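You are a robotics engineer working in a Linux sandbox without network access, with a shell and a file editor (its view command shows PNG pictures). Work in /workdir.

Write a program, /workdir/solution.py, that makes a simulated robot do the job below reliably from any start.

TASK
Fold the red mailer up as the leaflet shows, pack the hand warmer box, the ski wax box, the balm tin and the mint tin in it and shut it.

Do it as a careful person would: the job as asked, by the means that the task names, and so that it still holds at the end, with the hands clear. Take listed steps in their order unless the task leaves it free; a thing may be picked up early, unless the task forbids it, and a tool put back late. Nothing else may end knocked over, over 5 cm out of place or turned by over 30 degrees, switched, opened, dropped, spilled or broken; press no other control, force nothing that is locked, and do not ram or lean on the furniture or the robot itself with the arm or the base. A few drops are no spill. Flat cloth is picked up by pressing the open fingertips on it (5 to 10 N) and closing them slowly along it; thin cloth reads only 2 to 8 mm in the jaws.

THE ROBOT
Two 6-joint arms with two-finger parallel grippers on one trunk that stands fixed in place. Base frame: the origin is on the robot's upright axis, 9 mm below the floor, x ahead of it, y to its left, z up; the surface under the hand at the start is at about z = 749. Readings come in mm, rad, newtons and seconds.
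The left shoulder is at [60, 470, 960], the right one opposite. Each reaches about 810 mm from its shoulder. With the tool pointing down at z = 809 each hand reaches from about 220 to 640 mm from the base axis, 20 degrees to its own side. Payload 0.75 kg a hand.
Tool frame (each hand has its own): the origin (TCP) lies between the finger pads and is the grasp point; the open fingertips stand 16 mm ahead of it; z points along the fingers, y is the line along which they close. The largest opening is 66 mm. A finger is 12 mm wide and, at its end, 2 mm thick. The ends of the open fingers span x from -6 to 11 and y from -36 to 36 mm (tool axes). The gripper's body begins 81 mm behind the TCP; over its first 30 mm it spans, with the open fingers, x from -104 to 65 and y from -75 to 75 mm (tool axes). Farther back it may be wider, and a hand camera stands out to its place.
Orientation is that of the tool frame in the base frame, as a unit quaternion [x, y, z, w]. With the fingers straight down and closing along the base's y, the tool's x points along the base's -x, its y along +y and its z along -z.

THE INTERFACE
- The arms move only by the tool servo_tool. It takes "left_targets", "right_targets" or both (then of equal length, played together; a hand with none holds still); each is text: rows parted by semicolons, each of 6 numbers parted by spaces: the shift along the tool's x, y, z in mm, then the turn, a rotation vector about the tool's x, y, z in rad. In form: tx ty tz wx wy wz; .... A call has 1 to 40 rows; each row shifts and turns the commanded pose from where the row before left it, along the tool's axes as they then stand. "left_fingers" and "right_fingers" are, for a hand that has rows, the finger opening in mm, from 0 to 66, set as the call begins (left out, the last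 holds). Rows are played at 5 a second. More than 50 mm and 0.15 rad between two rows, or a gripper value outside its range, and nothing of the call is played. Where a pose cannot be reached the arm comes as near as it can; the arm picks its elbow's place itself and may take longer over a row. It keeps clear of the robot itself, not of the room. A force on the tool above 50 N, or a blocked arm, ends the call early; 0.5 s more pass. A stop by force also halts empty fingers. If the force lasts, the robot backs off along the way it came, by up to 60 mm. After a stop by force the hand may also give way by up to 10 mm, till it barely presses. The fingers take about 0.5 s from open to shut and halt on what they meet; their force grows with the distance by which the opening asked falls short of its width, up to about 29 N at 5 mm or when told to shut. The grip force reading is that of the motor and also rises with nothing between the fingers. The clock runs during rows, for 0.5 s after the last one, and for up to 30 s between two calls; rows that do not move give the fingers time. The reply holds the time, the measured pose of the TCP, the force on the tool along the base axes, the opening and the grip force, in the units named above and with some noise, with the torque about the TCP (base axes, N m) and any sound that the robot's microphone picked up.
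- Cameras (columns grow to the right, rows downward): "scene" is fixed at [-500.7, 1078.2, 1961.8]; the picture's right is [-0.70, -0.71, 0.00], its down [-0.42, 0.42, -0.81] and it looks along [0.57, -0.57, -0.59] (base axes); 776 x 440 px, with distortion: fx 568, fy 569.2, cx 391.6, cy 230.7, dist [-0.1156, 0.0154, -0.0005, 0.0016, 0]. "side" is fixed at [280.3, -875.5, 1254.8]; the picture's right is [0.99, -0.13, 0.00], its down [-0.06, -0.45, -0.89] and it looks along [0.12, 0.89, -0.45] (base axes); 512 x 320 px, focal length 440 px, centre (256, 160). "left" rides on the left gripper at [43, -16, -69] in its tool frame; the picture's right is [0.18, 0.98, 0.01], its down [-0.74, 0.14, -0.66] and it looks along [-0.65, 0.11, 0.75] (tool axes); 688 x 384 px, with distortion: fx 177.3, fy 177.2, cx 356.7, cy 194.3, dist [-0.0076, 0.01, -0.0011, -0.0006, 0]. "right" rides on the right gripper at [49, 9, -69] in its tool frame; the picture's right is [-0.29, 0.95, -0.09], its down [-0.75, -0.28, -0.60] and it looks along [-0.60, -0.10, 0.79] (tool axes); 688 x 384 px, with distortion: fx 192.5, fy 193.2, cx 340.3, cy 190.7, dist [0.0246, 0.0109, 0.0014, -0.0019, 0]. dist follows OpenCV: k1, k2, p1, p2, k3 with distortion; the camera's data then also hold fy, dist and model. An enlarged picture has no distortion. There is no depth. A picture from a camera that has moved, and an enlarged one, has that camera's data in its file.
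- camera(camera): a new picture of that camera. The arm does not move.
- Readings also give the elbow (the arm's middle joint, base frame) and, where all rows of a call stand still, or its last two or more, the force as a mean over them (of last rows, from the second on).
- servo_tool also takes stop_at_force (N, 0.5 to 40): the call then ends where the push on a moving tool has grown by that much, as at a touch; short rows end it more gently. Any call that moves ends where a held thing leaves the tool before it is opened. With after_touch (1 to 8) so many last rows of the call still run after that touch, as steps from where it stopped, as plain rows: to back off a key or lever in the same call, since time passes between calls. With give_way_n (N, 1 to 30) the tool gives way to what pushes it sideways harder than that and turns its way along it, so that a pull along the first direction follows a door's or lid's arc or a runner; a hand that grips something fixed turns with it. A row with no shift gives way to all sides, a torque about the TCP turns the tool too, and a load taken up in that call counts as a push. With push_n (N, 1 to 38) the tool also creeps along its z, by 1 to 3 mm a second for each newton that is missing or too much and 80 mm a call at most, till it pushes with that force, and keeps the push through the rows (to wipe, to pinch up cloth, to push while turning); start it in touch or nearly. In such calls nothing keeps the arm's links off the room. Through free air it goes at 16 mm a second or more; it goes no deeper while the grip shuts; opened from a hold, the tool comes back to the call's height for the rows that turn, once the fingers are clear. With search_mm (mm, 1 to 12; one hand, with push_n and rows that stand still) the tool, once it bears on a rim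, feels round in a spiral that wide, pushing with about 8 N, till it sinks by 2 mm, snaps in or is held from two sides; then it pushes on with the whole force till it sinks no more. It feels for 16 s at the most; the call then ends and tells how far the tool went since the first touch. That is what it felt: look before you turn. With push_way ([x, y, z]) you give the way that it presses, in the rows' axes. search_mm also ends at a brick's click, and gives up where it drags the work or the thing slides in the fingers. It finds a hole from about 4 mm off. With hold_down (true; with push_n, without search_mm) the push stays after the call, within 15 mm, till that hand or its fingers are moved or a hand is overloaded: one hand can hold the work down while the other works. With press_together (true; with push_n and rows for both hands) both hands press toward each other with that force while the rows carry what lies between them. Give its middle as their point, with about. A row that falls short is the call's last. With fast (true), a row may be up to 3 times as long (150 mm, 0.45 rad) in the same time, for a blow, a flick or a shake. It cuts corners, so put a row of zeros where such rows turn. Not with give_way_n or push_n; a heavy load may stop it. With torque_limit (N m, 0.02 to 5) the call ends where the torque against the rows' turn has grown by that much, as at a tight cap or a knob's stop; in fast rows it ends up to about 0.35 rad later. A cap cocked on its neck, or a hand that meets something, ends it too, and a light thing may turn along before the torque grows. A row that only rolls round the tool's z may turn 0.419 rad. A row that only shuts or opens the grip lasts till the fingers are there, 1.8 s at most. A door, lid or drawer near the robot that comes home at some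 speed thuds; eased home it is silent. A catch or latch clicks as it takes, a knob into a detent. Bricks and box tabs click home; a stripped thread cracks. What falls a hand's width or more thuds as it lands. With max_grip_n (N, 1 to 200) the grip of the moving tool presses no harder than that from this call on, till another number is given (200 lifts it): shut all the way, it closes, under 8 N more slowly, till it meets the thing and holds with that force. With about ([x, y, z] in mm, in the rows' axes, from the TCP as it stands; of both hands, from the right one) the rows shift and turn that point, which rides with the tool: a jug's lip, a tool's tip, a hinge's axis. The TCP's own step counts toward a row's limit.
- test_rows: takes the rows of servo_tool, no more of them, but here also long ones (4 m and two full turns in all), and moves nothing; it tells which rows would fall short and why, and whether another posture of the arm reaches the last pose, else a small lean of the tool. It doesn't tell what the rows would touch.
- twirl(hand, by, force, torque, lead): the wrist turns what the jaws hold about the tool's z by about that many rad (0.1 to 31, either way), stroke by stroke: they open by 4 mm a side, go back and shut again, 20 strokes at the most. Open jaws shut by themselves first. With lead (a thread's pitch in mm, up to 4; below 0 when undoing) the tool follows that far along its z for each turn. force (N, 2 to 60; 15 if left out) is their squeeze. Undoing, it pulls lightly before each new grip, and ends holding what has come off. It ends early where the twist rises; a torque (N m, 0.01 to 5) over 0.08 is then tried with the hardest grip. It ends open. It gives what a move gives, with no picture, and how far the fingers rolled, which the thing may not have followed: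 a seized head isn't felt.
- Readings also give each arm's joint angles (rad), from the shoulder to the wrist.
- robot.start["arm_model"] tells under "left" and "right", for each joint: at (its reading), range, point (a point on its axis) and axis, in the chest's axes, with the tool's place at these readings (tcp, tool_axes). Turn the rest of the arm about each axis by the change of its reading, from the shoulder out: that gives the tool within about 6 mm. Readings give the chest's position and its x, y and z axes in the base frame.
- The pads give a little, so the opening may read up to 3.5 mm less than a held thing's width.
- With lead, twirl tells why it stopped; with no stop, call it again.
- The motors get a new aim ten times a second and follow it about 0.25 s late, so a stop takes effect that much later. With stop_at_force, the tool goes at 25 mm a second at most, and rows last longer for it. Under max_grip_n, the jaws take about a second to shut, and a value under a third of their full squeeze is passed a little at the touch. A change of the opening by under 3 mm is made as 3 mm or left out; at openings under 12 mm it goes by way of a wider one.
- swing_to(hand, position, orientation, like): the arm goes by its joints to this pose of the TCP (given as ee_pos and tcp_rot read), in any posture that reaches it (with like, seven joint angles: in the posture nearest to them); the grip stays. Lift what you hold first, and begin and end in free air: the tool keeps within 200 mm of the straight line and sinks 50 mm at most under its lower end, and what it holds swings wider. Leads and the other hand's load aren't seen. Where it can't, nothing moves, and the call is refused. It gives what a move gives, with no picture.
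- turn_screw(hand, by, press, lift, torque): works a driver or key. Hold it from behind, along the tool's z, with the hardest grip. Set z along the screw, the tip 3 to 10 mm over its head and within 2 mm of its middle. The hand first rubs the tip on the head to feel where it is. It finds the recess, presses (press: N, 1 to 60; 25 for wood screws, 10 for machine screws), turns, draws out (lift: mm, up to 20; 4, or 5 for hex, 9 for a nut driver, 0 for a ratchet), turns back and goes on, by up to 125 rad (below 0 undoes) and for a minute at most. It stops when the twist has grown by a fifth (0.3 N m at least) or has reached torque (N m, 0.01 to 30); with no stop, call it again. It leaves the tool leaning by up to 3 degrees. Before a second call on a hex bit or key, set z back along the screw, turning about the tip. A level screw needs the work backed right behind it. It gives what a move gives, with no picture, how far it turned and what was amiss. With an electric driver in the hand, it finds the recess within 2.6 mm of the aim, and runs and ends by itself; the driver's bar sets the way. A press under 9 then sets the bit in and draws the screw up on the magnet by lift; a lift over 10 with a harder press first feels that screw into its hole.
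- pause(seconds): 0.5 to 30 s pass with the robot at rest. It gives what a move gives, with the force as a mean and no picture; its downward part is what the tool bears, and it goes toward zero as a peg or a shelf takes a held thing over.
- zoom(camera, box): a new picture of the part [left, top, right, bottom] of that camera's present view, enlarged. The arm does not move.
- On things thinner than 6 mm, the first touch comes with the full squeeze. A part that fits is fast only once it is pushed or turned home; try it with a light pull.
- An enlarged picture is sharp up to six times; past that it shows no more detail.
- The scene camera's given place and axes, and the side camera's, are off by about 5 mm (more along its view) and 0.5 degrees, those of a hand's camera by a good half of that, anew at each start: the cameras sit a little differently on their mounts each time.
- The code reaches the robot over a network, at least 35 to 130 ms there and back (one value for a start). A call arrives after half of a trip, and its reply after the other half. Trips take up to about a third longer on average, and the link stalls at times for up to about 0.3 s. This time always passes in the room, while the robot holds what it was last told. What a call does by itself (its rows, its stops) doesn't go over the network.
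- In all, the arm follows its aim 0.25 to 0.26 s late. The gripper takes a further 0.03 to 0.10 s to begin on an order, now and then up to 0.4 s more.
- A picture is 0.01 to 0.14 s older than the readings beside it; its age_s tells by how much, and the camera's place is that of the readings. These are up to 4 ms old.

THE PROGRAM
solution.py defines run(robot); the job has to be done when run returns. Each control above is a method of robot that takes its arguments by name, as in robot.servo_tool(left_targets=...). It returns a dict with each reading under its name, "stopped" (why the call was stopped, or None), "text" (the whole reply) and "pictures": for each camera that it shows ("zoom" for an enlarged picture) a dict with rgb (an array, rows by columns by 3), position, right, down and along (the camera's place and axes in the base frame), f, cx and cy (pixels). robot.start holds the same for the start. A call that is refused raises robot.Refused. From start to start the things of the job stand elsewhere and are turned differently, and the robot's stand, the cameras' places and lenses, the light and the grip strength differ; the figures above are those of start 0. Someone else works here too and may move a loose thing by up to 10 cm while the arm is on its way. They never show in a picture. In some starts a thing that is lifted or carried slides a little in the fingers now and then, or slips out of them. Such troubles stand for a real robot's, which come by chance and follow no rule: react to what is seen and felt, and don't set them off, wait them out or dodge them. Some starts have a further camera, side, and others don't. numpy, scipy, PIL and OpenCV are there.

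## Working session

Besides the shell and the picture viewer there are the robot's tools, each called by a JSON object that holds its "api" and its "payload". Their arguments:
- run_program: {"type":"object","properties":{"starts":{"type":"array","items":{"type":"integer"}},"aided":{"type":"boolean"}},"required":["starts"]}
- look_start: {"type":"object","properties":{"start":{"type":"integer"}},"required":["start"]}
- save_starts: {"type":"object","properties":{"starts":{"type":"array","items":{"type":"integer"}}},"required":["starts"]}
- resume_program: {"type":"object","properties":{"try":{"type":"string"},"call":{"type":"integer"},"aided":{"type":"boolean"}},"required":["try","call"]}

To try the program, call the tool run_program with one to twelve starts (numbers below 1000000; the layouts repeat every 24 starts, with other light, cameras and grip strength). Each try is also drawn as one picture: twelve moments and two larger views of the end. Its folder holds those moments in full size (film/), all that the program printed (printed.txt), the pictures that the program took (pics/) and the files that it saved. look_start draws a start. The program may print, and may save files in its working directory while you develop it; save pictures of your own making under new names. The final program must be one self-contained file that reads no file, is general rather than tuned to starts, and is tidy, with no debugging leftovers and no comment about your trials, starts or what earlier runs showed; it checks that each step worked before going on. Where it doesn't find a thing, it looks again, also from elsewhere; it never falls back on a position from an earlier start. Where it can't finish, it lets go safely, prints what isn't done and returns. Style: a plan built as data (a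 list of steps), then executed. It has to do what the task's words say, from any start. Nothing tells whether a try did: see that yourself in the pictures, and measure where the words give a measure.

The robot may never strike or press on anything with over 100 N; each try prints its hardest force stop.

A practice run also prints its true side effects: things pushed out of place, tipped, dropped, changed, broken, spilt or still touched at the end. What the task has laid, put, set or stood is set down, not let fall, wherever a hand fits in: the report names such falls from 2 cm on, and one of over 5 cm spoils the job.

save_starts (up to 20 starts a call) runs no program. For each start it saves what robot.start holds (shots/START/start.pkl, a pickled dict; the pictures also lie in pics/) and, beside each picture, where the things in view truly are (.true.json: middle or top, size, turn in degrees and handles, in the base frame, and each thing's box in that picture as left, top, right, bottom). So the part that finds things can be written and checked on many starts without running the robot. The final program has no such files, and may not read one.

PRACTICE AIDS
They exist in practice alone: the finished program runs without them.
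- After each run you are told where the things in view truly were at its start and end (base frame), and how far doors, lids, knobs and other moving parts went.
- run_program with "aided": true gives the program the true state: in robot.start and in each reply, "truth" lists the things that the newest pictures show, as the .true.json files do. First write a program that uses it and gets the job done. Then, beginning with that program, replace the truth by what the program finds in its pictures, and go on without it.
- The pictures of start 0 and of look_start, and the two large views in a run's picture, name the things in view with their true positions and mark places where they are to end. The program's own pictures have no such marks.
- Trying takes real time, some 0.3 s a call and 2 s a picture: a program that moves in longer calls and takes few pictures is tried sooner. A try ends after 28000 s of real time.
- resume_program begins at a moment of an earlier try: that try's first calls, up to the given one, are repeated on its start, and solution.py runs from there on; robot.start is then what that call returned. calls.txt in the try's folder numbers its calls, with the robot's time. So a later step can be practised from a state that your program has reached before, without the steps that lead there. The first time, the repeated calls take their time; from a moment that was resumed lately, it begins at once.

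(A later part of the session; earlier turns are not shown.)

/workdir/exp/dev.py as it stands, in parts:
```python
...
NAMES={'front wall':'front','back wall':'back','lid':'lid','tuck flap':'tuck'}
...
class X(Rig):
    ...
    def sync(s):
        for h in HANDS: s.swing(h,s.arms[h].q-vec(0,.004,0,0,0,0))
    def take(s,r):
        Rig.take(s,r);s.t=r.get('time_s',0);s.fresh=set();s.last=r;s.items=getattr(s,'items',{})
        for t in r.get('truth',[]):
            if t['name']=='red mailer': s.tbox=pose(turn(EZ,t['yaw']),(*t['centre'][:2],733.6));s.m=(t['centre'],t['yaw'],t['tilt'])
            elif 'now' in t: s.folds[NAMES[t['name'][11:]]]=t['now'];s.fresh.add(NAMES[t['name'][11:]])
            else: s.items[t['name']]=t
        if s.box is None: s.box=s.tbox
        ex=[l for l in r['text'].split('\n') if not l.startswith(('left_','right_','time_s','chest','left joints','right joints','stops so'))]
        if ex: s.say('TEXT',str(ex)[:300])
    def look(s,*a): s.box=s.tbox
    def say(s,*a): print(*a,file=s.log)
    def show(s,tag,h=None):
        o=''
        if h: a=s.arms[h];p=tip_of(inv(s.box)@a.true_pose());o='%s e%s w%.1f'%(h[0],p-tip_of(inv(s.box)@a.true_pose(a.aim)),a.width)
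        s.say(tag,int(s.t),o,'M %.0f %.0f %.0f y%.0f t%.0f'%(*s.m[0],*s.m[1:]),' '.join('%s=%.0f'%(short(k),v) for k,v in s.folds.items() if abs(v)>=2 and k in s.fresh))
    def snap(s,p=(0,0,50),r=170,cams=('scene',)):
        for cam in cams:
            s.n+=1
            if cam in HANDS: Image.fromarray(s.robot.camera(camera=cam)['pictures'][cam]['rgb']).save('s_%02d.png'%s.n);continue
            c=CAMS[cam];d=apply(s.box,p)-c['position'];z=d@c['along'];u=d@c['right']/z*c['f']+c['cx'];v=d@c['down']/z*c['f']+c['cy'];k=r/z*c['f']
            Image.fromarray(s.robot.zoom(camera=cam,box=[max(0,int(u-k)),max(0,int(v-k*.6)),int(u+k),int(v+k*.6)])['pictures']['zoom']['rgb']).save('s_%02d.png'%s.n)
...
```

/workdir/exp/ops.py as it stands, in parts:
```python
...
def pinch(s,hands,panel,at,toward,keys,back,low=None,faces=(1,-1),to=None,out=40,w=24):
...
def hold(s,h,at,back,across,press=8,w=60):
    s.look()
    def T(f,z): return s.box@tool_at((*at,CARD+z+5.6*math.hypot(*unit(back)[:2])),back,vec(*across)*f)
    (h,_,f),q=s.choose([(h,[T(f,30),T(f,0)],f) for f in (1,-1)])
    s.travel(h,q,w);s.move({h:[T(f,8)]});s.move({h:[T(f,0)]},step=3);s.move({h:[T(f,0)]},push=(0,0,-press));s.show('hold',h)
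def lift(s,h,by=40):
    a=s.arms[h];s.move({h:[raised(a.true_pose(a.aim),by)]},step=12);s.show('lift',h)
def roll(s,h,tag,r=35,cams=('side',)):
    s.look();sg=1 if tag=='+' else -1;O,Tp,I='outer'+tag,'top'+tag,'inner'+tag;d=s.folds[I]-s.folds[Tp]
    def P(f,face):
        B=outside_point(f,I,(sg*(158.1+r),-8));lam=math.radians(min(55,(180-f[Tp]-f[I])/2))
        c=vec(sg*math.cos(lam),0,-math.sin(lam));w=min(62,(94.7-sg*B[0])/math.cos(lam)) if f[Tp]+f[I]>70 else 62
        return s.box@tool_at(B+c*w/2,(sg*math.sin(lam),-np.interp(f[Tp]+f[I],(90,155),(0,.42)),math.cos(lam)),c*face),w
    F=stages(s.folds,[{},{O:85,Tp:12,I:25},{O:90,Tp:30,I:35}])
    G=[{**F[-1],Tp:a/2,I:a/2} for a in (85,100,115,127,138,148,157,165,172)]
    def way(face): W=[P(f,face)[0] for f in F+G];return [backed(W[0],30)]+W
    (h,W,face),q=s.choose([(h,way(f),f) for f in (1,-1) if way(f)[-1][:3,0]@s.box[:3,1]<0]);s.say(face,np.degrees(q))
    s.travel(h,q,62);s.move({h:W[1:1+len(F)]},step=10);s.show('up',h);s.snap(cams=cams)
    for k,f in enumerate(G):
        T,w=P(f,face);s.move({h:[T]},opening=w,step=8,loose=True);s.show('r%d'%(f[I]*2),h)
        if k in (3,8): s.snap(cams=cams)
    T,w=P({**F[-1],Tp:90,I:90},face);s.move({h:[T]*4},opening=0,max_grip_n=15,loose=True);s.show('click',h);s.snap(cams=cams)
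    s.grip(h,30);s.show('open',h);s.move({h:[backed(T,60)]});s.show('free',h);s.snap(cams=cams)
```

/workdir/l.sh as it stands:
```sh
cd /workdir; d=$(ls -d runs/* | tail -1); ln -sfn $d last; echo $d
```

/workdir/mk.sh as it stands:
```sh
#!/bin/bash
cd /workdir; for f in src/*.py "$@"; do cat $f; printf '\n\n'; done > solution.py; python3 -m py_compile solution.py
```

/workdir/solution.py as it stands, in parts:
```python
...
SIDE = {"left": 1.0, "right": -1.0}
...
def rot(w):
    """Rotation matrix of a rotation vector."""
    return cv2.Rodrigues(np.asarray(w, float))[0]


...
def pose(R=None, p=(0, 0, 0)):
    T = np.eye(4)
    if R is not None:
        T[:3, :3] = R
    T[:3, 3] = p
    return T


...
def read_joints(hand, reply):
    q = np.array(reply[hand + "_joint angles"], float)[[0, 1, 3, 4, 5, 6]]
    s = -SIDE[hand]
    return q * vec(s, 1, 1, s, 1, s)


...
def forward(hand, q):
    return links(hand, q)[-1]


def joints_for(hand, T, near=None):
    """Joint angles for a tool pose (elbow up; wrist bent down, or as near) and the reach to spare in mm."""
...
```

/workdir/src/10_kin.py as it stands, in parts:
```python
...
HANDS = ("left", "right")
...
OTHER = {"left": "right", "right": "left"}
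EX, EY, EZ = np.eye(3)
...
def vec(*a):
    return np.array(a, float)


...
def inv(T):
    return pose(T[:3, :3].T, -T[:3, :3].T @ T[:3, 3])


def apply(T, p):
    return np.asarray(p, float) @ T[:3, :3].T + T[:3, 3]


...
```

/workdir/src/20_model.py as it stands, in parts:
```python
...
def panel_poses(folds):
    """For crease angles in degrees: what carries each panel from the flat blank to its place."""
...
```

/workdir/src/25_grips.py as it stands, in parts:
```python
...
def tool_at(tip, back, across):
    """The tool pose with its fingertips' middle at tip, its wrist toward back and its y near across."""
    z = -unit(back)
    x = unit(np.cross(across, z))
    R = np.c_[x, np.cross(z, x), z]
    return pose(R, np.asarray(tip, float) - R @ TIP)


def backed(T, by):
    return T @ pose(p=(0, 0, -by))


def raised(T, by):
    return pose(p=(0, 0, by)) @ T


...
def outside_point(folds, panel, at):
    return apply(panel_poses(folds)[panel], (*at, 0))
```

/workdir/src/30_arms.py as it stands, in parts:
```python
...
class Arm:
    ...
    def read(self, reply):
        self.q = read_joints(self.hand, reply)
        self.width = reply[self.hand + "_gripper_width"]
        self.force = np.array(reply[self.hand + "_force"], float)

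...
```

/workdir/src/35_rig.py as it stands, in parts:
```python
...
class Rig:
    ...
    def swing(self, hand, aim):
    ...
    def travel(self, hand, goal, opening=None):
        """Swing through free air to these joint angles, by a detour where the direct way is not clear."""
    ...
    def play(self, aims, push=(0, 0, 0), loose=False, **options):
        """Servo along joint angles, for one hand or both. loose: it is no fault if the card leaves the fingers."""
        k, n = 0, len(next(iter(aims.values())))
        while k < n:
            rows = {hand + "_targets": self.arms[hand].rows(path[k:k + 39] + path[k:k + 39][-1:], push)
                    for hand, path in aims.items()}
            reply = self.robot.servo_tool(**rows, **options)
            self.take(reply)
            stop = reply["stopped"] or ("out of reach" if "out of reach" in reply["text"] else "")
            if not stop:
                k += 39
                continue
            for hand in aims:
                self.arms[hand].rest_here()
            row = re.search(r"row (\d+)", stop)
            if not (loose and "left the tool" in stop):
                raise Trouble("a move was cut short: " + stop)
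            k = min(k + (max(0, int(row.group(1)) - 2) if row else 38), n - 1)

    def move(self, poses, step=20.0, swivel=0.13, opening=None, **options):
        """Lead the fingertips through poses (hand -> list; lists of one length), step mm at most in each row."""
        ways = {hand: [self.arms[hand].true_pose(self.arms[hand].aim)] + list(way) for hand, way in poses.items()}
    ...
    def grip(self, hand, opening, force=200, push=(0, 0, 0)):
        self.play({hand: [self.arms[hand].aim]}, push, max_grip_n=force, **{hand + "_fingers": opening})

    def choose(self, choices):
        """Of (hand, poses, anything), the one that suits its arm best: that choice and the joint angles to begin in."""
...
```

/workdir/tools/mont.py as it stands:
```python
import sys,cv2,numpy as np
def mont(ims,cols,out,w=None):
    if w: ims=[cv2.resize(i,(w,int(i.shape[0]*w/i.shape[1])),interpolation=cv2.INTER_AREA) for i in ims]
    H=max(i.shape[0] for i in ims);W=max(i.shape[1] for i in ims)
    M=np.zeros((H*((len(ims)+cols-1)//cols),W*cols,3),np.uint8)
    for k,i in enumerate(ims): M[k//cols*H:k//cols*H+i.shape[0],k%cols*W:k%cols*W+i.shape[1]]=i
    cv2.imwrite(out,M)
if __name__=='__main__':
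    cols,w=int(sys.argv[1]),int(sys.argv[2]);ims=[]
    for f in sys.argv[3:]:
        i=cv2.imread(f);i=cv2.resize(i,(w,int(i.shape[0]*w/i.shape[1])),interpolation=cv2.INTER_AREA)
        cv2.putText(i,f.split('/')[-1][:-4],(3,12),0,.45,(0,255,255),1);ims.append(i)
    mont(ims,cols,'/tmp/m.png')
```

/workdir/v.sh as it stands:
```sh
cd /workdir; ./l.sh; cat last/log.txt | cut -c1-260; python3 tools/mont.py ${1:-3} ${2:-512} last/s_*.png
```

View /tmp/m.png

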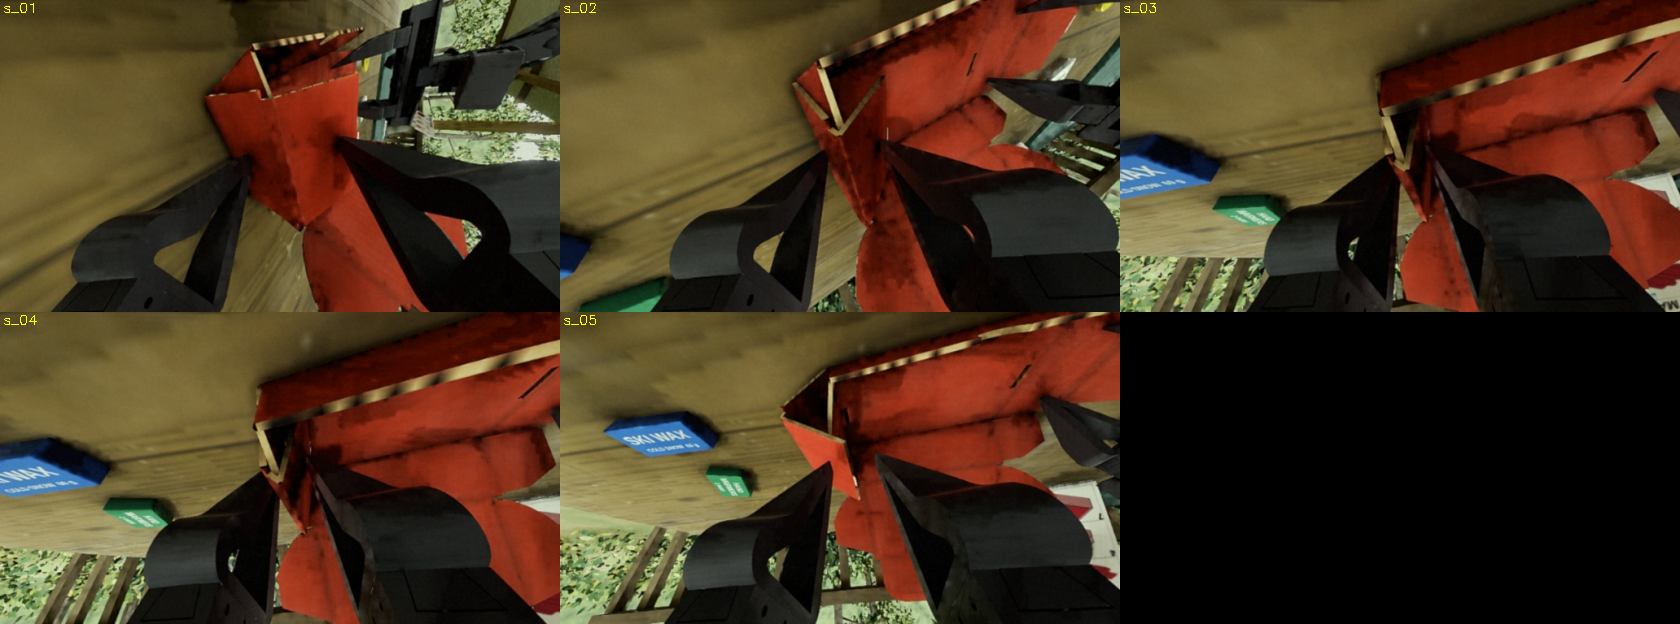

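```bash
cd /workdir
python3 - <<'E'
s=open('src/35_rig.py').read()
s=s.replace('''            k = min(k + (max(0, int(row.group(1)) - 2) if row else 38), n - 1)
''','''            k = min(k + (max(0, int(row.group(1)) - 2) if row else 38), n - 1)
            for hand, path in aims.items():
                self.swing(hand, path[k])
''')
open('src/35_rig.py','w').write(s)
s=open('exp/ops.py').read()
s=s[:s.index('def roll')]+'''def strip(s,h,tag,cams=('side',)):
    s.look();sg=1 if tag=='+' else -1;O,Tp,I='outer'+tag,'top'+tag,'inner'+tag
    def P(p,a,skew=0):
        a=math.radians(a);return s.box@tool_at((sg*p[0],0,p[1]),(sg*math.cos(a),-skew,math.sin(a)),(-math.sin(a),0,sg*math.cos(a)))
    def on(o,r=57): return (93.3+r*math.cos(math.radians(o)),1.4+r*math.sin(math.radians(o)))
    A=[P((226,30),42),P((222,12),42),P((198,12),42),P((175,40),42),P(on(35),42)]
    B=[P(on(o),a,k) for o,a,k in ((50,52,0),(68,68,0),(85,85,.25))]
    C=[P(on(o,r),a,.25) for o,a,r in ((70,92,58),(50,100,59),(30,108,60),(10,112,60))]
    D=[P(on(o,60),a,.25) for o,a in ((30,105),(45,98))]
    _,q=s.choose([(h,A+B+C+D)]);s.say(np.degrees(q))
    s.travel(h,q,22);s.move({h:A[1:]},step=8);s.move({h:A[-1:]});s.show('in',h);s.snap(cams=cams)
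    s.grip(h,0);s.show('shut',h);s.move({h:B});s.show('outer',h);s.move({h:C});s.show('top',h);s.snap(cams=cams)
    s.move({h:D});s.grip(h,24);s.move({h:[backed(D[-1],75)]});s.show('free',h)
def roll(s,h,tag,r=33,cams=('side',)):
    s.look();sg=1 if tag=='+' else -1;O,Tp,I='outer'+tag,'top'+tag,'inner'+tag
    def P(o,t,i):
        f={O:o,Tp:t,I:i};B=outside_point(f,I,(sg*(158.1+r),-8));lam=math.radians(min(56,180-o-(t+i)/2))
        c=vec(sg*math.cos(lam),0,-math.sin(lam));n=panel_poses(f)[O][:3,2];w=(outside_point(f,O,(sg*120,0))-B)@n/(c@n)
        return s.box@tool_at(B+c*w/2,(sg*math.sin(lam),-np.interp(o+t+i,(200,260),(0,.42)),math.cos(lam)),-sg*c),w
    F=[P(*a) for a in ((48,85,20),(62,88,24),(76,90,28),(88,90,34))]
    G=[P(90,90,i) for i in (46,58,68,77,84,90)];s.say([int(w) for T,w in F+G])
    _,q=s.choose([(h,[backed(F[0][0],50)]+[T for T,w in F+G])]);s.say(np.degrees(q))
    s.travel(h,q,F[-1][1]);s.move({h:[T for T,w in F]},step=10,loose=True);s.show('up',h);s.snap(cams=cams)
    for k,(T,w) in enumerate(G[:-1]):
        s.move({h:[T]},opening=w,step=8,loose=True,max_grip_n=15);s.show('r%d'%k,h)
        if k in (3,): s.snap(cams=cams)
    T=G[-1][0];s.move({h:[T]*4},opening=0,max_grip_n=25,loose=True);s.show('click',h);s.snap(cams=cams);s.say(s.arms[OTHER[h]].force)
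    s.grip(h,30);s.show('open',h);s.move({h:[backed(T,60)]});s.show('free',h);s.snap(cams=cams)
'''
open('exp/ops.py','w').write(s)
E
cat > exp/f3.py <<'E'
def run(robot):
    s=X(robot,{'front':78,'back':61,'inner+':10.8});L,R=HANDS;s.sync()
    hold(s,L,(-125,0),(-.4,0,1),(0,1,0));s.say(s.arms[L].force)
    strip(s,R,'+',cams=('right',))
    roll(s,R,'+',cams=('right',))
    lift(s,L)
E
./mk.sh exp/dev.py exp/ops.py exp/f3.py
```

```text
(no output)
```

```bash
cd /workdir && cat > tools/fake.py <<'E'
"""Kinematic stand-in for the robot: catches planning errors before a real run."""
import sys,pickle,os,json
sys.path.insert(0,'/workdir');os.makedirs('/tmp/fk',exist_ok=True)
import solution as S,numpy as np
class Fake:
    class Refused(Exception): pass
    def __init__(s,box,folds={}):
        st=pickle.load(open('/workdir/shots/14/start.pkl','rb'));s.q={h:S.joints_for(h,S.tool_at((330,330*S.SIDE[h],930),(0,0,1),(0,1,0)))[0] for h in S.HANDS};s.w={h:66. for h in S.HANDS};s.t=0
        s.truth=[dict(name='red mailer',centre=[*box[:2],735],yaw=box[2],tilt=0)];s.start=s.reply()
    def reply(s):
        r=dict(stopped=None,text='time_s',time_s=s.t,truth=s.truth,pictures={k:dict(rgb=np.zeros((9,9,3),np.uint8)) for k in ('zoom','left','right')})
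        for h in S.HANDS:
            g=-S.SIDE[h];r[h+'_joint angles']=np.insert(s.q[h]*[g,1,1,g,1,g],2,0);r[h+'_gripper_width']=s.w[h];r[h+'_force']=[0,0,0]
        return r
    def swing_to(s,hand,position,orientation,like):
        s.q[hand]=S.read_joints(hand,{hand+'_joint angles':like});s.t+=2;return s.reply()
    def servo_tool(s,**k):
        for h in S.HANDS:
            if h+'_targets' in k:
                T=S.forward(h,s.q[h])
                for row in k[h+'_targets'].split(';'):
                    x=np.array(row.split(),float);T=T@S.pose(S.rot(x[3:]),x[:3]);s.q[h]=S.joints_for(h,T,s.q[h])[0];s.t+=.2
                s.w[h]=k.get(h+'_fingers',s.w[h])
        return s.reply()
    def zoom(s,**k): return s.reply()
    camera=pause=zoom
if __name__=='__main__':
    os.chdir('/tmp/fk');S.run(Fake([float(a) for a in sys.argv[1:4]]));print('ok')
E
python3 tools/fake.py 355 -16 -87 2>&1 | tail -8
```

```text
ok
```

{"api": "resume_program", "payload": {"try": "027_start14", "call": 197, "aided": true}}

```text
start 14: the program ran to its end; ended at 567 s after 36 calls; force stops 0; side effects: none; picture: runs/031_start14/film.png
truly, at the start (base frame, mm): red mailer middle [357.0, 6.0, 735.0], turned -93.0 degrees; hand warmer box middle [453.0, -316.0, 741.0], turned -24.0 degrees; red mailer inside top [361.0, 6.0, 736.0], turned -93.0 degrees; ski wax box middle [340.0, -300.0, 742.0], turned 87.0 degrees; balm tin middle [326.0, 293.0, 742.0], turned -116.0 degrees; mint tin middle [445.0, 304.0, 742.0], turned -64.0 degrees; red mailer left wall top middle [364.0, 161.0, 735.0], turned to -0.0 degrees (shut 90.0, open 0.0); red mailer left outer wall middle [363.0, 128.0, 735.0], turned to -0.0 degrees (shut 90.0, open 0.0); red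 mailer left inner wall middle [366.0, 192.0, 735.0], turned to -0.0 degrees (shut 90.0, open 0.0); red mailer left back ear middle [441.0, 115.0, 735.0], turned to 0.0 degrees (shut 90.0, open 0.0); red mailer left front ear middle [283.0, 122.0, 735.0], turned to -0.0 degrees (shut 90.0, open 0.0); red mailer left lid wing middle [521.0, 102.0, 735.0], turned to 0.0 degrees (shut 90.0, open 0.0); red mailer back wall middle [438.0, 2.0, 735.0], turned to -0.0 degrees (shut 90.0, open 0.0); red mailer front wall middle [277.0, 10.0, 735.0], turned to 0.0 degrees (shut 90.0, open 0.0); red mailer lid middle [516.0, -1.0, 735.0], turned to -0.0 degrees (shut 90.0, open 0.0); red mailer right front ear middle [273.0, -103.0, 735.0], turned to -0.0 degrees (shut 90.0, open 0.0)
truly, at the end (base frame, mm): red mailer middle [356.0, -9.0, 735.0], turned -86.0 degrees; hand warmer box middle [453.0, -316.0, 741.0], turned -24.0 degrees; red mailer inside top [360.0, -9.0, 736.0], turned -86.0 degrees; ski wax box middle [316.0, -285.0, 742.0], turned 83.0 degrees; balm tin middle [326.0, 293.0, 742.0], turned -116.0 degrees; mint tin middle [445.0, 304.0, 742.0], turned -64.0 degrees; red mailer left outer wall middle [348.0, 113.0, 735.0], turned to -0.0 degrees (shut 90.0, open 0.0); red mailer right front ear middle [321.0, -109.0, 768.0], turned to 70.3 degrees (shut 90.0, open 0.0); red mailer left wall top middle [346.0, 146.0, 735.0], turned to 0.4 degrees (shut 90.0, open 0.0); red mailer left front ear middle [288.0, 99.0, 760.0], turned to -1.3 degrees (shut 90.0, open 0.0); red mailer right inner wall middle [364.0, -145.0, 787.0], turned to 2.3 degrees (shut 90.0, open 0.0); red mailer left back ear middle [414.0, 107.0, 759.0], turned to -0.5 degrees (shut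 90.0, open 0.0); red mailer left inner wall middle [345.0, 176.0, 743.0], turned to 16.1 degrees (shut 90.0, open 0.0); red mailer right wall top middle [365.0, -156.0, 757.0], turned to 88.3 degrees (shut 90.0, open 0.0); red mailer right outer wall middle [364.0, -130.0, 744.0], turned to 19.5 degrees (shut 90.0, open 0.0); red mailer right back ear middle [409.0, -104.0, 769.0], turned to 67.5 degrees (shut 90.0, open 0.0)
truly, parts that move: red mailer left wall top turns from 90 (shut) to 0 (open) degrees: -0 at the start, -0 to 0.4 on the way, 0.4 at the end; red mailer left outer wall turns from 90 (shut) to 0 (open) degrees: -0 at the start, -0 to 2.6 on the way, -0 at the end; red mailer left inner wall turns from 90 (shut) to 0 (open) degrees: -0 at the start, -0 to 16.2 on the way, 16.1 at the end; red mailer left back ear turns from 90 (shut) to 0 (open) degrees: 0 at the start, -0.5 to 0 on the way, -0.5 at the end; red mailer left front ear turns from 90 (shut) to 0 (open) degrees: -0 at the start, -1.4 to -0 on the way, -1.3 at the end; red mailer left lid wing turns from 90 (shut) to 0 (open) degrees: 0 at the start, 0 to 0.4 on the way, 0.4 at the end; red mailer back wall turns from 90 (shut) to 0 (open) degrees: -0 at the start, -0 to 60.9 on the way, 60.8 at the end; red mailer front wall turns from 90 (shut) to 0 (open) degrees: 0 at the start, 0 to 78.1 on the way, 73.1 at the end
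```

```bash
cd /workdir && ./v.sh 3 560 ;  tail -1 last/calls.txt | cut -c1-80
```

```text
runs/031_start14
hold 524 l e[1.7 0.7 0.2] w59.6 M 355 -16 735 y-87 t0 fe+=70 be+=68 i-=16
[-0.6  1.4 10.1]
[ 11.9  31.8 124.5  77.5  49.3 -57.3]
in 533 r e[ 1.2 -0.2 -1.5] w22.8 M 355 -16 739 y-87 t3 o+=16 t+=4 i+=14 fe+=70 be+=68 o-=3 i-=16
shut 535 r e[-1.   0.5 -0.8] w2.5 M 355 -16 737 y-87 t1 o+=30 t+=11 i+=7 fe+=70 be+=68 i-=16
outer 537 r e[ 1.6  0.2 -0.5] w2.3 M 354 -17 736 y-88 t1 o+=82 t+=3 i+=6 fe+=87 be+=85 i-=16
top 539 r e[-2.   1.   2.2] w2.3 M 354 -18 735 y-87 t0 o+=9 t+=95 i+=9 fe+=71 be+=68 i-=16
free 544 r e[ 1.7 -0.5  0.3] w24.2 M 354 -18 735 y-87 t0 o+=34 t+=49 i+=10 fe+=70 be+=68 i-=16
[41, 44, 44, 41, 34, 27, 22, 17, 13, 9]
[ 21.3  28.  124.4  87.9  52.5 -55. ]
up 553 r e[0.6 0.6 1.2] w41.4 M 358 -6 735 y-87 t0 o+=5 t+=148 i+=10 fe+=92 be+=91 i-=16
r0 554 r e[-0.2  0.1  1.3] w34.3 M 357 -7 735 y-87 t0 o+=5 t+=147 i+=10 fe+=91 be+=90 i-=16
r1 556 r e[-2.2 -0.6 -0.7] w27.6 M 357 -8 735 y-87 t0 o+=3 t+=150 i+=10 fe+=92 be+=90 i-=16
r2 557 r e[-0.9 -1.2 -1.1] w23.7 M 357 -8 735 y-87 t0 t+=150 i+=10 fe+=91 be+=89 i-=16
r3 558 r e[-2.7  0.3  0.1] w17.2 M 357 -8 735 y-86 t0 t+=150 i+=9 fe+=91 be+=89 i-=16
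r4 559 r e[-3.4  0.   1. ] w13.6 M 357 -8 735 y-86 t0 t+=149 i+=9 fe+=89 be+=88 i-=16
click 561 r e[-5.9 -0.9  3. ] w7.6 M 357 -9 735 y-86 t0 t+=148 i+=9 fe+=88 be+=87 i-=16
[0.3 1.1 8.7]
open 563 r e[-6.1 -1.4  3.1] w30.1 M 357 -9 735 y-86 t0 t+=144 i+=8 fe+=85 be+=85 i-=16
free 564 r e[-1.6  0.1  0. ] w30.4 M 357 -9 735 y-86 t0 o+=20 t+=89 i+=2 fe+=70 be+=68 i-=16
lift 566 l e[-0.  -1.5 -1.4] w59.8 M 356 -9 735 y-86 t0 o+=20 t+=88 i+=2 fe+=70 be+=68 i-=16
233 566.6 s servo_tool
```

View /tmp/m.png

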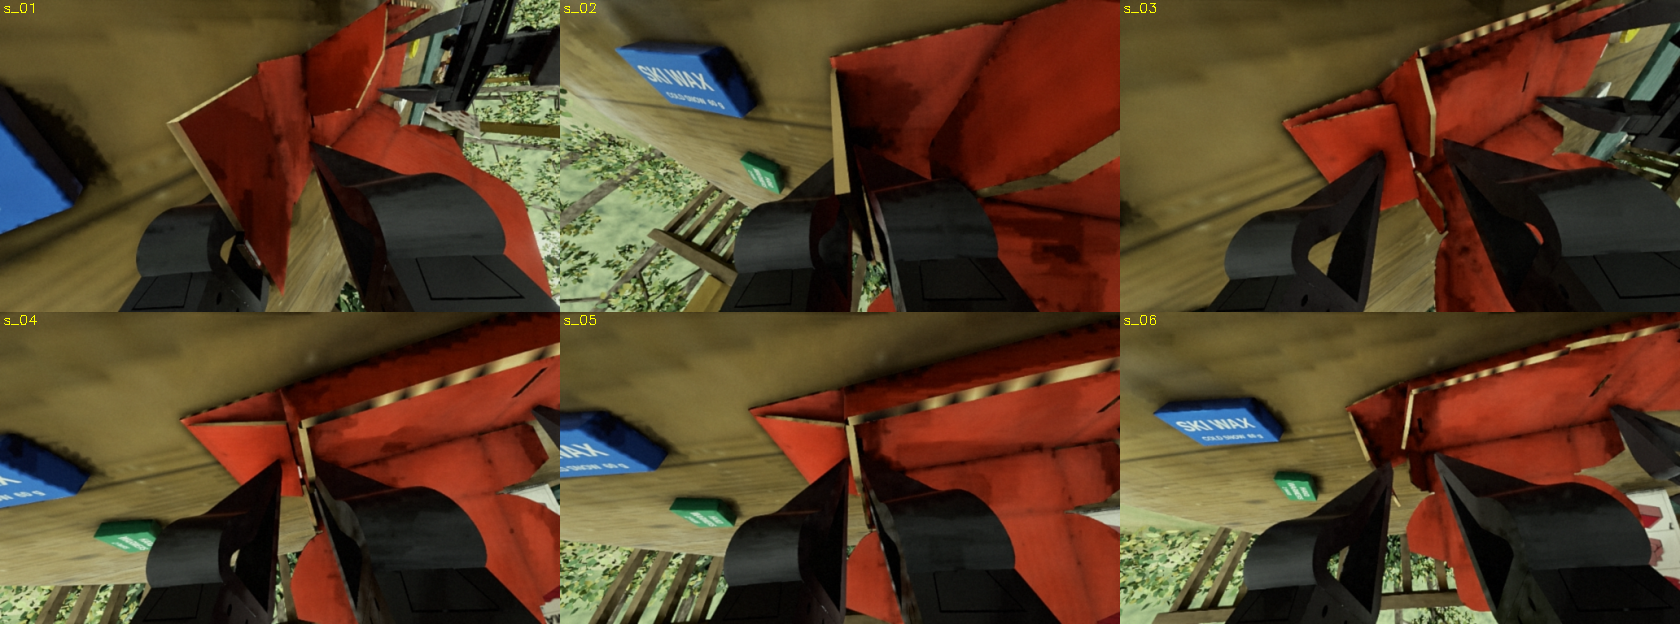

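```bash
cd /workdir
grep -n "543\.\|544\." last/calls.txt | cut -c1-60; python3 - <<'E'
s=open('exp/ops.py').read()
s=s.replace("@n/(c@n)\n","@n/(c@n);w=55 if w<0 or w>55 or o<80 else w\n")
s=s.replace("((48,85,20),(62,88,24),(76,90,28),(88,90,34))","((22,49,10),(35,49,10),(48,52,10),(60,55,10),(72,59,11),(82,62,12))")
s=s.replace("G=[P(90,90,i) for i in (46,58,68,77,84,90)]","G=[P(88,75,15)]+[P(90,90,i) for i in (18,34,48,60,70,79,90)]")
s=s.replace("backed(F[0][0],50)","backed(F[0][0],15)").replace("def roll(s,h,tag,r=33","def roll(s,h,tag,r=30").replace("k in (3,)","k in (2,5)")
open('exp/ops.py','w').write(s)
E
cat > exp/f3.py <<'E'
def run(robot):
    s=X(robot,{'front':78,'back':61});L,R=HANDS;s.swing(R,s.arms[R].q)
    roll(s,R,'+',cams=('right',))
    s.swing(L,s.arms[L].q-vec(0,.1,0,0,0,0))
E
./mk.sh exp/dev.py exp/ops.py exp/f3.py;python3 tools/fake.py 355 -16 -87 2>&1 | tail -8
```

```text
215:215 543.2 s servo_tool
216:216 544.9 s servo_tool
ok
```

{"api": "resume_program", "payload": {"try": "031_start14", "call": 216, "aided": true}}

```text
start 14: the program ran to its end; ended at 576 s after 26 calls; force stops 0; side effects: none; picture: runs/032_start14/film.png
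truly, at the start (base frame, mm): red mailer middle [357.0, 6.0, 735.0], turned -93.0 degrees; hand warmer box middle [453.0, -316.0, 741.0], turned -24.0 degrees; red mailer inside top [361.0, 6.0, 736.0], turned -93.0 degrees; ski wax box middle [340.0, -300.0, 742.0], turned 87.0 degrees; balm tin middle [326.0, 293.0, 742.0], turned -116.0 degrees; mint tin middle [445.0, 304.0, 742.0], turned -64.0 degrees; red mailer left wall top middle [364.0, 161.0, 735.0], turned to -0.0 degrees (shut 90.0, open 0.0); red mailer left outer wall middle [363.0, 128.0, 735.0], turned to -0.0 degrees (shut 90.0, open 0.0); red mailer left inner wall middle [366.0, 192.0, 735.0], turned to -0.0 degrees (shut 90.0, open 0.0); red mailer left back ear middle [441.0, 115.0, 735.0], turned to 0.0 degrees (shut 90.0, open 0.0); red mailer left front ear middle [283.0, 122.0, 735.0], turned to -0.0 degrees (shut 90.0, open 0.0); red mailer left lid wing middle [521.0, 102.0, 735.0], turned to 0.0 degrees (shut 90.0, open 0.0); red mailer back wall middle [438.0, 2.0, 735.0], turned to -0.0 degrees (shut 90.0, open 0.0); red mailer front wall middle [277.0, 10.0, 735.0], turned to 0.0 degrees (shut 90.0, open 0.0); red mailer lid middle [516.0, -1.0, 735.0], turned to -0.0 degrees (shut 90.0, open 0.0); red mailer right front ear middle [273.0, -103.0, 735.0], turned to -0.0 degrees (shut 90.0, open 0.0)
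truly, at the end (base frame, mm): red mailer middle [351.0, -19.0, 735.0], turned -88.0 degrees; hand warmer box middle [453.0, -316.0, 741.0], turned -24.0 degrees; red mailer inside top [355.0, -19.0, 736.0], turned -88.0 degrees; ski wax box middle [316.0, -285.0, 742.0], turned 83.0 degrees; balm tin middle [326.0, 293.0, 742.0], turned -116.0 degrees; mint tin middle [445.0, 304.0, 742.0], turned -64.0 degrees; red mailer right inner wall middle [354.0, -121.0, 795.0], turned to 62.1 degrees (shut 90.0, open 0.0); red mailer left outer wall middle [348.0, 104.0, 735.0], turned to -0.0 degrees (shut 90.0, open 0.0); red mailer left back ear middle [413.0, 95.0, 759.0], turned to -0.5 degrees (shut 90.0, open 0.0); red mailer right front ear middle [316.0, -116.0, 767.0], turned to 74.1 degrees (shut 90.0, open 0.0); red mailer right wall top middle [355.0, -148.0, 783.0], turned to 48.5 degrees (shut 90.0, open 0.0); red mailer left wall top middle [347.0, 136.0, 735.0], turned to 0.4 degrees (shut 90.0, open 0.0); red mailer left front ear middle [289.0, 92.0, 761.0], turned to -1.3 degrees (shut 90.0, open 0.0); red mailer right outer wall middle [355.0, -131.0, 757.0], turned to 50.5 degrees (shut 90.0, open 0.0); red mailer left inner wall middle [346.0, 166.0, 743.0], turned to 16.1 degrees (shut 90.0, open 0.0); red mailer left lid wing middle [452.0, 87.0, 830.0], turned to 0.4 degrees (shut 90.0, open 0.0)
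truly, parts that move: red mailer left wall top turns from 90 (shut) to 0 (open) degrees: -0 at the start, -0 to 0.4 on the way, 0.4 at the end; red mailer left outer wall turns from 90 (shut) to 0 (open) degrees: -0 at the start, -0 to 2.6 on the way, -0 at the end; red mailer left inner wall turns from 90 (shut) to 0 (open) degrees: -0 at the start, -0 to 16.2 on the way, 16.1 at the end; red mailer left back ear turns from 90 (shut) to 0 (open) degrees: 0 at the start, -0.5 to 0 on the way, -0.5 at the end; red mailer left front ear turns from 90 (shut) to 0 (open) degrees: -0 at the start, -1.4 to -0 on the way, -1.3 at the end; red mailer left lid wing turns from 90 (shut) to 0 (open) degrees: 0 at the start, 0 to 0.4 on the way, 0.4 at the end; red mailer back wall turns from 90 (shut) to 0 (open) degrees: -0 at the start, -0 to 60.9 on the way, 60.8 at the end; red mailer front wall turns from 90 (shut) to 0 (open) degrees: 0 at the start, 0 to 78.1 on the way, 73.1 at the end
```

```bash
cd /workdir && ./v.sh 3 480 ;  tail -1 last/calls.txt | cut -c1-80
```

```text
runs/032_start14
[55, 55, 55, 55, 55, 53, 53, 45, 38, 31, 25, 20, 15, 9]
[ 16.1  33.2 125.3  87.8  54.4 -62.8]
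up 555 r e[ 0.9 -0.6 -1. ] w53.6 M 354 -18 735 y-87 t0 o+=77 t+=67 i+=16 fe+=84 be+=82 i-=16
r0 557 r e[1.2 0.3 1. ] w53.4 M 354 -18 735 y-87 t0 o+=82 t+=76 i+=18 fe+=86 be+=85 i-=16
TEXT ['stopped in row 3 (right hand): the held thing left the tool; the commanded pose is now the measured one']
r1 560 r e[-1.   1.2  3.3] w44.9 M 354 -17 735 y-87 t0 o+=89 t+=64 i+=45 fe+=99 be+=92 i-=16
r2 561 r e[-0.5  2.6  2.4] w36.8 M 355 -17 735 y-87 t0 o+=89 t+=64 i+=64 fe+=92 be+=91 i-=16
TEXT ['stopped in row 3 (right hand): the held thing left the tool; the commanded pose is now the measured one']
r3 565 r e[-0.3  1.8  1.8] w30.8 M 355 -17 735 y-87 t0 o+=88 t+=61 i+=79 fe+=89 be+=89 i-=16
r4 566 r e[-0.6  2.4  2.3] w24.8 M 355 -17 735 y-87 t0 o+=89 t+=57 i+=94 fe+=89 be+=89 i-=16
r5 567 r e[-2.7  1.9  3.9] w21.2 M 355 -17 735 y-87 t0 o+=89 t+=55 i+=102 fe+=89 be+=89 i-=16
r6 569 r e[-3.6  1.5  4.5] w18.6 M 355 -17 735 y-87 t0 o+=89 t+=53 i+=107 fe+=89 be+=89 i-=16
click 570 r e[-6.2  1.   5.1] w16.6 M 355 -17 735 y-87 t0 o+=89 t+=52 i+=111 fe+=89 be+=89 i-=16
[0.3 0.  3.6]
open 573 r e[-6.7  0.8  5.6] w29.9 M 355 -18 735 y-87 t0 o+=89 t+=53 i+=98 fe+=89 be+=89 i-=16
free 574 r e[-0.7 -0.9  1.5] w29.7 M 351 -19 735 y-88 t0 o+=51 t+=48 i+=62 fe+=74 be+=68 i-=16
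242 575.7 s swing_to
```

```bash
cd /workdir && python3 - <<'E'
import cv2,numpy as np
ims=[cv2.resize(cv2.imread('last/s_%02d.png'%k)[20:260,230:460],None,fx=2.2,fy=2.2,interpolation=cv2.INTER_CUBIC) for k in (2,3,4)]
cv2.imwrite('/tmp/m.png',(255*(np.hstack(ims)/255.)**.6).astype(np.uint8))
E
python3 - <<'E'
import json
for t in json.load(open('/workdir/shots/14/pics/000_scene.true.json')):
    if 'ear' in t['name'] or 'inner' in t['name'] or 'top' in t['name']: print({k:v for k,v in t.items() if k in('name','size')})
E
```

```text
Traceback (most recent call last):
  File "<stdin>", line 3, in <module>
TypeError: string indices must be integers, not 'str'
```

View /tmp/m.png

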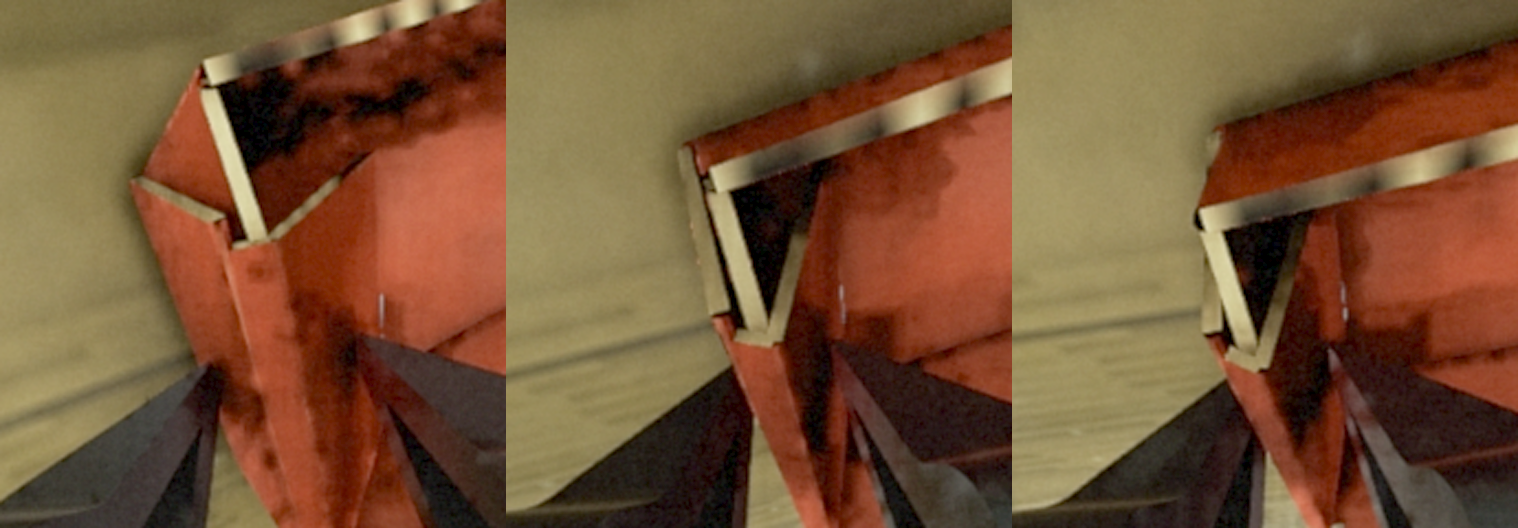

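```bash
cd /workdir
cat >> exp/ops.py <<'E'
def earpress(s,h,tag,lean=62):
    s.look();sg=1 if tag=='+' else -1;l=math.radians(lean)
    def P(fr,bk,dz=0):
        Q=panel_poses({**s.folds,'front':fr,'back':bk})
        a=apply(Q['front ear'+tag],(sg*126,-97,1.4));b=apply(Q['back ear'+tag],(sg*126,97,1.4))
        T=tool_at((a+b)/2,(sg*math.sin(l),0,math.cos(l)),-sg*EY)
        return s.box@raised(T@pose(p=(-9.5,0,13)),dz),min(66,b[1]-a[1]-6)
    f,b=s.folds['front'],s.folds['back']
    W=[P(f,b,25),P(f,b,3)]+[P(f+(92-f)*u,b+(92-b)*u,-3) for u in (.3,.55,.8,1)];s.say([int(w) for T,w in W],W[0][0][:3,0])
    _,q=s.choose([(h,[T for T,w in W])]);s.travel(h,q,W[0][1]);s.move({h:[W[1][0]]},step=8);s.snap(cams=(h,))
    for T,w in W[2:]: s.move({h:[T]},step=3,opening=w,loose=True);s.show('ears',h)
    s.move({h:[T]},push=(0,0,-4),loose=True);s.show('ears',h);s.snap(cams=(h,))
def ears(s,h,tag):
    sg=1 if tag=='+' else -1
    E='back ear'+tag
    pinch(s,[h],E,(sg*117,87),90-sg*45,[{E:5},{E:30,'back':88},{E:130}],{E:85,'back':85})
    E='front ear'+tag
    pinch(s,[h],E,(sg*120,-85),-90+sg*20,[{E:5},{E:30,'front':88},{E:135}],{E:85,'front':85})
E
python3 - <<'E'
s=open('/workdir/exp/dev.py').read()
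s=s.replace("        if s.box is None","""        for t in r.get('truth',[]):
            n=NAMES.get(t['name'][11:],'');w=n.split()[0] if 'ear' in n else None
            if w and w not in s.fresh and s.m[2]<1:
                c=apply(inv(s.tbox),t['centre']);a=23.3*math.sin(math.radians(t['now']))
                s.folds[w]=math.degrees(math.atan2(c[2]-1.4,abs(c[1])-51.5)-math.atan2(a,28));s.fresh.add(w)
        if s.box is None""")
open('/workdir/exp/dev.py','w').write(s)
E
cat > exp/f3.py <<'E'
def run(robot):
    s=X(robot,{'front':78,'back':61,'inner+':10.8});L,R=HANDS;s.sync()
    hold(s,R,(130,0),(.4,0,1),(0,1,0),w=50)
    ears(s,L,'-');lift(s,R)
    hold(s,L,(-130,0),(-.4,0,1),(0,1,0),w=50)
    strip(s,R,'+',cams=());lift(s,L)
    earpress(s,L,'-')
    roll(s,R,'+',cams=('right',))
    lift(s,L)
E
./mk.sh exp/dev.py exp/ops.py exp/f3.py;python3 tools/fake.py 355 -16 -87 2>&1 | tail -8; grep -a "^\[" /tmp/fk/log.txt
```

```text
ok
[ 11.9  31.8 124.5  77.5  49.3 -57.3]
[66, 66, 66, 66, 66, 66] [-0.   0.5 -0.9]
[55, 55, 55, 55, 55, 53, 53, 45, 38, 31, 25, 20, 15, 9]
[ 16.3  33.3 124.9  87.9  54.3 -62.5]
[0. 0. 0.]
```

{"api": "resume_program", "payload": {"try": "027_start14", "call": 197, "aided": true}}

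```text
start 14: the program crashed; ended at 566 s after 24 calls; force stops 0; side effects: post box left front ear is still touched; post box right side is still touched; post box left dust is still touched; picture: runs/033_start14/film.png
truly, at the start (base frame, mm): red mailer middle [357.0, 6.0, 735.0], turned -93.0 degrees; hand warmer box middle [453.0, -316.0, 741.0], turned -24.0 degrees; red mailer inside top [361.0, 6.0, 736.0], turned -93.0 degrees; ski wax box middle [340.0, -300.0, 742.0], turned 87.0 degrees; balm tin middle [326.0, 293.0, 742.0], turned -116.0 degrees; mint tin middle [445.0, 304.0, 742.0], turned -64.0 degrees; red mailer left wall top middle [364.0, 161.0, 735.0], turned to -0.0 degrees (shut 90.0, open 0.0); red mailer left outer wall middle [363.0, 128.0, 735.0], turned to -0.0 degrees (shut 90.0, open 0.0); red mailer left inner wall middle [366.0, 192.0, 735.0], turned to -0.0 degrees (shut 90.0, open 0.0); red mailer left back ear middle [441.0, 115.0, 735.0], turned to 0.0 degrees (shut 90.0, open 0.0); red mailer left front ear middle [283.0, 122.0, 735.0], turned to -0.0 degrees (shut 90.0, open 0.0); red mailer left lid wing middle [521.0, 102.0, 735.0], turned to 0.0 degrees (shut 90.0, open 0.0); red mailer back wall middle [438.0, 2.0, 735.0], turned to -0.0 degrees (shut 90.0, open 0.0); red mailer front wall middle [277.0, 10.0, 735.0], turned to 0.0 degrees (shut 90.0, open 0.0); red mailer lid middle [516.0, -1.0, 735.0], turned to -0.0 degrees (shut 90.0, open 0.0); red mailer right front ear middle [273.0, -103.0, 735.0], turned to -0.0 degrees (shut 90.0, open 0.0)
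truly, at the end (base frame, mm): red mailer middle [370.0, -17.0, 737.0], turned -94.0 degrees; hand warmer box middle [453.0, -316.0, 741.0], turned -24.0 degrees; red mailer inside top [374.0, -17.0, 738.0], turned -94.0 degrees; ski wax box middle [340.0, -300.0, 742.0], turned 87.0 degrees; balm tin middle [326.0, 293.0, 742.0], turned -116.0 degrees; mint tin middle [445.0, 304.0, 742.0], turned -64.0 degrees; red mailer right wall top middle [359.0, -171.0, 735.0], turned to 0.2 degrees (shut 90.0, open 0.0); red mailer right outer wall middle [362.0, -139.0, 735.0], turned to 1.4 degrees (shut 90.0, open 0.0); red mailer left front ear middle [345.0, 84.0, 768.0], turned to 65.6 degrees (shut 90.0, open 0.0); red mailer right inner wall middle [357.0, -202.0, 740.0], turned to 10.8 degrees (shut 90.0, open 0.0); red mailer left outer wall middle [378.0, 105.0, 740.0], turned to 0.0 degrees (shut 90.0, open 0.0); red mailer right front ear middle [332.0, -112.0, 763.0], turned to 70.3 degrees (shut 90.0, open 0.0); red mailer right back ear middle [406.0, -119.0, 768.0], turned to 67.5 degrees (shut 90.0, open 0.0); red mailer left back ear middle [419.0, 78.0, 773.0], turned to 67.9 degrees (shut 90.0, open 0.0); red mailer left wall top middle [381.0, 138.0, 741.0], turned to 0.2 degrees (shut 90.0, open 0.0); red mailer left inner wall middle [383.0, 168.0, 749.0], turned to 16.1 degrees (shut 90.0, open 0.0)
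truly, parts that move: red mailer left wall top turns from 90 (shut) to 0 (open) degrees: -0 at the start, -0 to 0.2 on the way, 0.2 at the end; red mailer left outer wall turns from 90 (shut) to 0 (open) degrees: -0 at the start, -0 to -0 on the way, 0 at the end; red mailer left inner wall turns from 90 (shut) to 0 (open) degrees: -0 at the start, -0 to 16.2 on the way, 16.1 at the end; red mailer left back ear turns from 90 (shut) to 0 (open) degrees: 0 at the start, -0.5 to 129.4 on the way, 67.9 at the end; red mailer left front ear turns from 90 (shut) to 0 (open) degrees: -0 at the start, -1.4 to 65.6 on the way, 65.6 at the end; red mailer left lid wing turns from 90 (shut) to 0 (open) degrees: 0 at the start, 0 to 0.4 on the way, 0.4 at the end; red mailer back wall turns from 90 (shut) to 0 (open) degrees: -0 at the start, -0 to 86.7 on the way, 68.4 at the end; red mailer front wall turns from 90 (shut) to 0 (open) degrees: 0 at the start, 0 to 78.1 on the way, 78.1 at the end
Traceback (most recent call last):
  File "solution.py", line 663, in run
    ears(s,L,'-');lift(s,R)
    ~~~~^^^^^^^^^
  File "solution.py", line 657, in ears
    pinch(s,[h],E,(sg*120,-85),-90+sg*20,[{E:5},{E:30,'front':88},{E:135}],{E:85,'front':85})
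    ~~~~~^^^^^^^^^^^^^^^^^^^^^^^^^^^^^^^^^^^^^^^^^^^^^^^^^^^^^^^^^^^^^^^^^^^^^^^^^^^^^^^^^^^^
  File "solution.py", line 602, in pinch
    s.move({h:P[3:2+len(F)]});s.show('fold',h);s.snap()
    ~~~~~~^^^^^^^^^^^^^^^^^^^
  File "solution.py", line 501, in move
    self.play({hand: path[1:] for hand, path in aims.items()}, **options)
    ~~~~~~~~~^^^^^^^^^^^^^^^^^^^^^^^^^^^^^^^^^^^^^^^^^^^^^^^^^^^^^^^^^^^^
  File "solution.py", line 482, in play
    raise Trouble("a move was cut short: " + stop)
<run_path>.Trouble: a move was cut short: stopped in row 20 (left hand): the arm was blocked; the commanded pose is now the measured one
```

```bash
cd /workdir && ./v.sh 3 560 | tail -32 ;  tail -1 last/calls.txt | cut -c1-80
```

```text
runs/033_start14
hold 527 r e[ 0.7 -0.2 -0.9] w49.9 M 356 -15 735 y-87 t0 F=77 B=62 i+=11 fe+=70 be+=68 i-=16
back ear- left -1 [-21.9  44.9  88.  119.2 -66.1 -90.7]
at 537 l e[-2.2 -0.4 -1.5] w23.7 M 356 -15 735 y-87 t0 F=77 B=61 i+=11 fe+=70 be+=68 i-=16
shut 538 l e[-1.6  0.4 -1.5] w1.8 M 355 -15 735 y-87 t0 F=78 B=59 i+=11 fe+=70 be+=68 i-=16 be-=5
fold 546 l e[ 2.5 -2.7 -2. ] w1.8 M 355 -15 735 y-87 t0 F=77 B=87 i+=11 fe+=70 be+=68 be-=129
free 553 l e[-0.7 -0.8 -1.5] w23.7 M 357 -14 735 y-88 t0 F=78 B=68 i+=11 fe+=70 be+=68 be-=68
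front ear- left -1 [ -56.4   15.9  124.5   -1.    15.3 -147.9]
at 559 l e[1.1 0.7 0.1] w23.7 M 357 -14 735 y-88 t0 F=77 B=68 i+=11 fe+=70 be+=68 i-=16 be-=68
shut 561 l e[ 1.2  0.6 -0.1] w1.8 M 357 -14 735 y-88 t0 F=78 B=68 i+=11 fe+=70 be+=68 i-=16 fe-=5 be-=68
TEXT ['stopped in row 20 (left hand): the arm was blocked; the commanded pose is now the measured one']
221 565.7 s servo_tool
```

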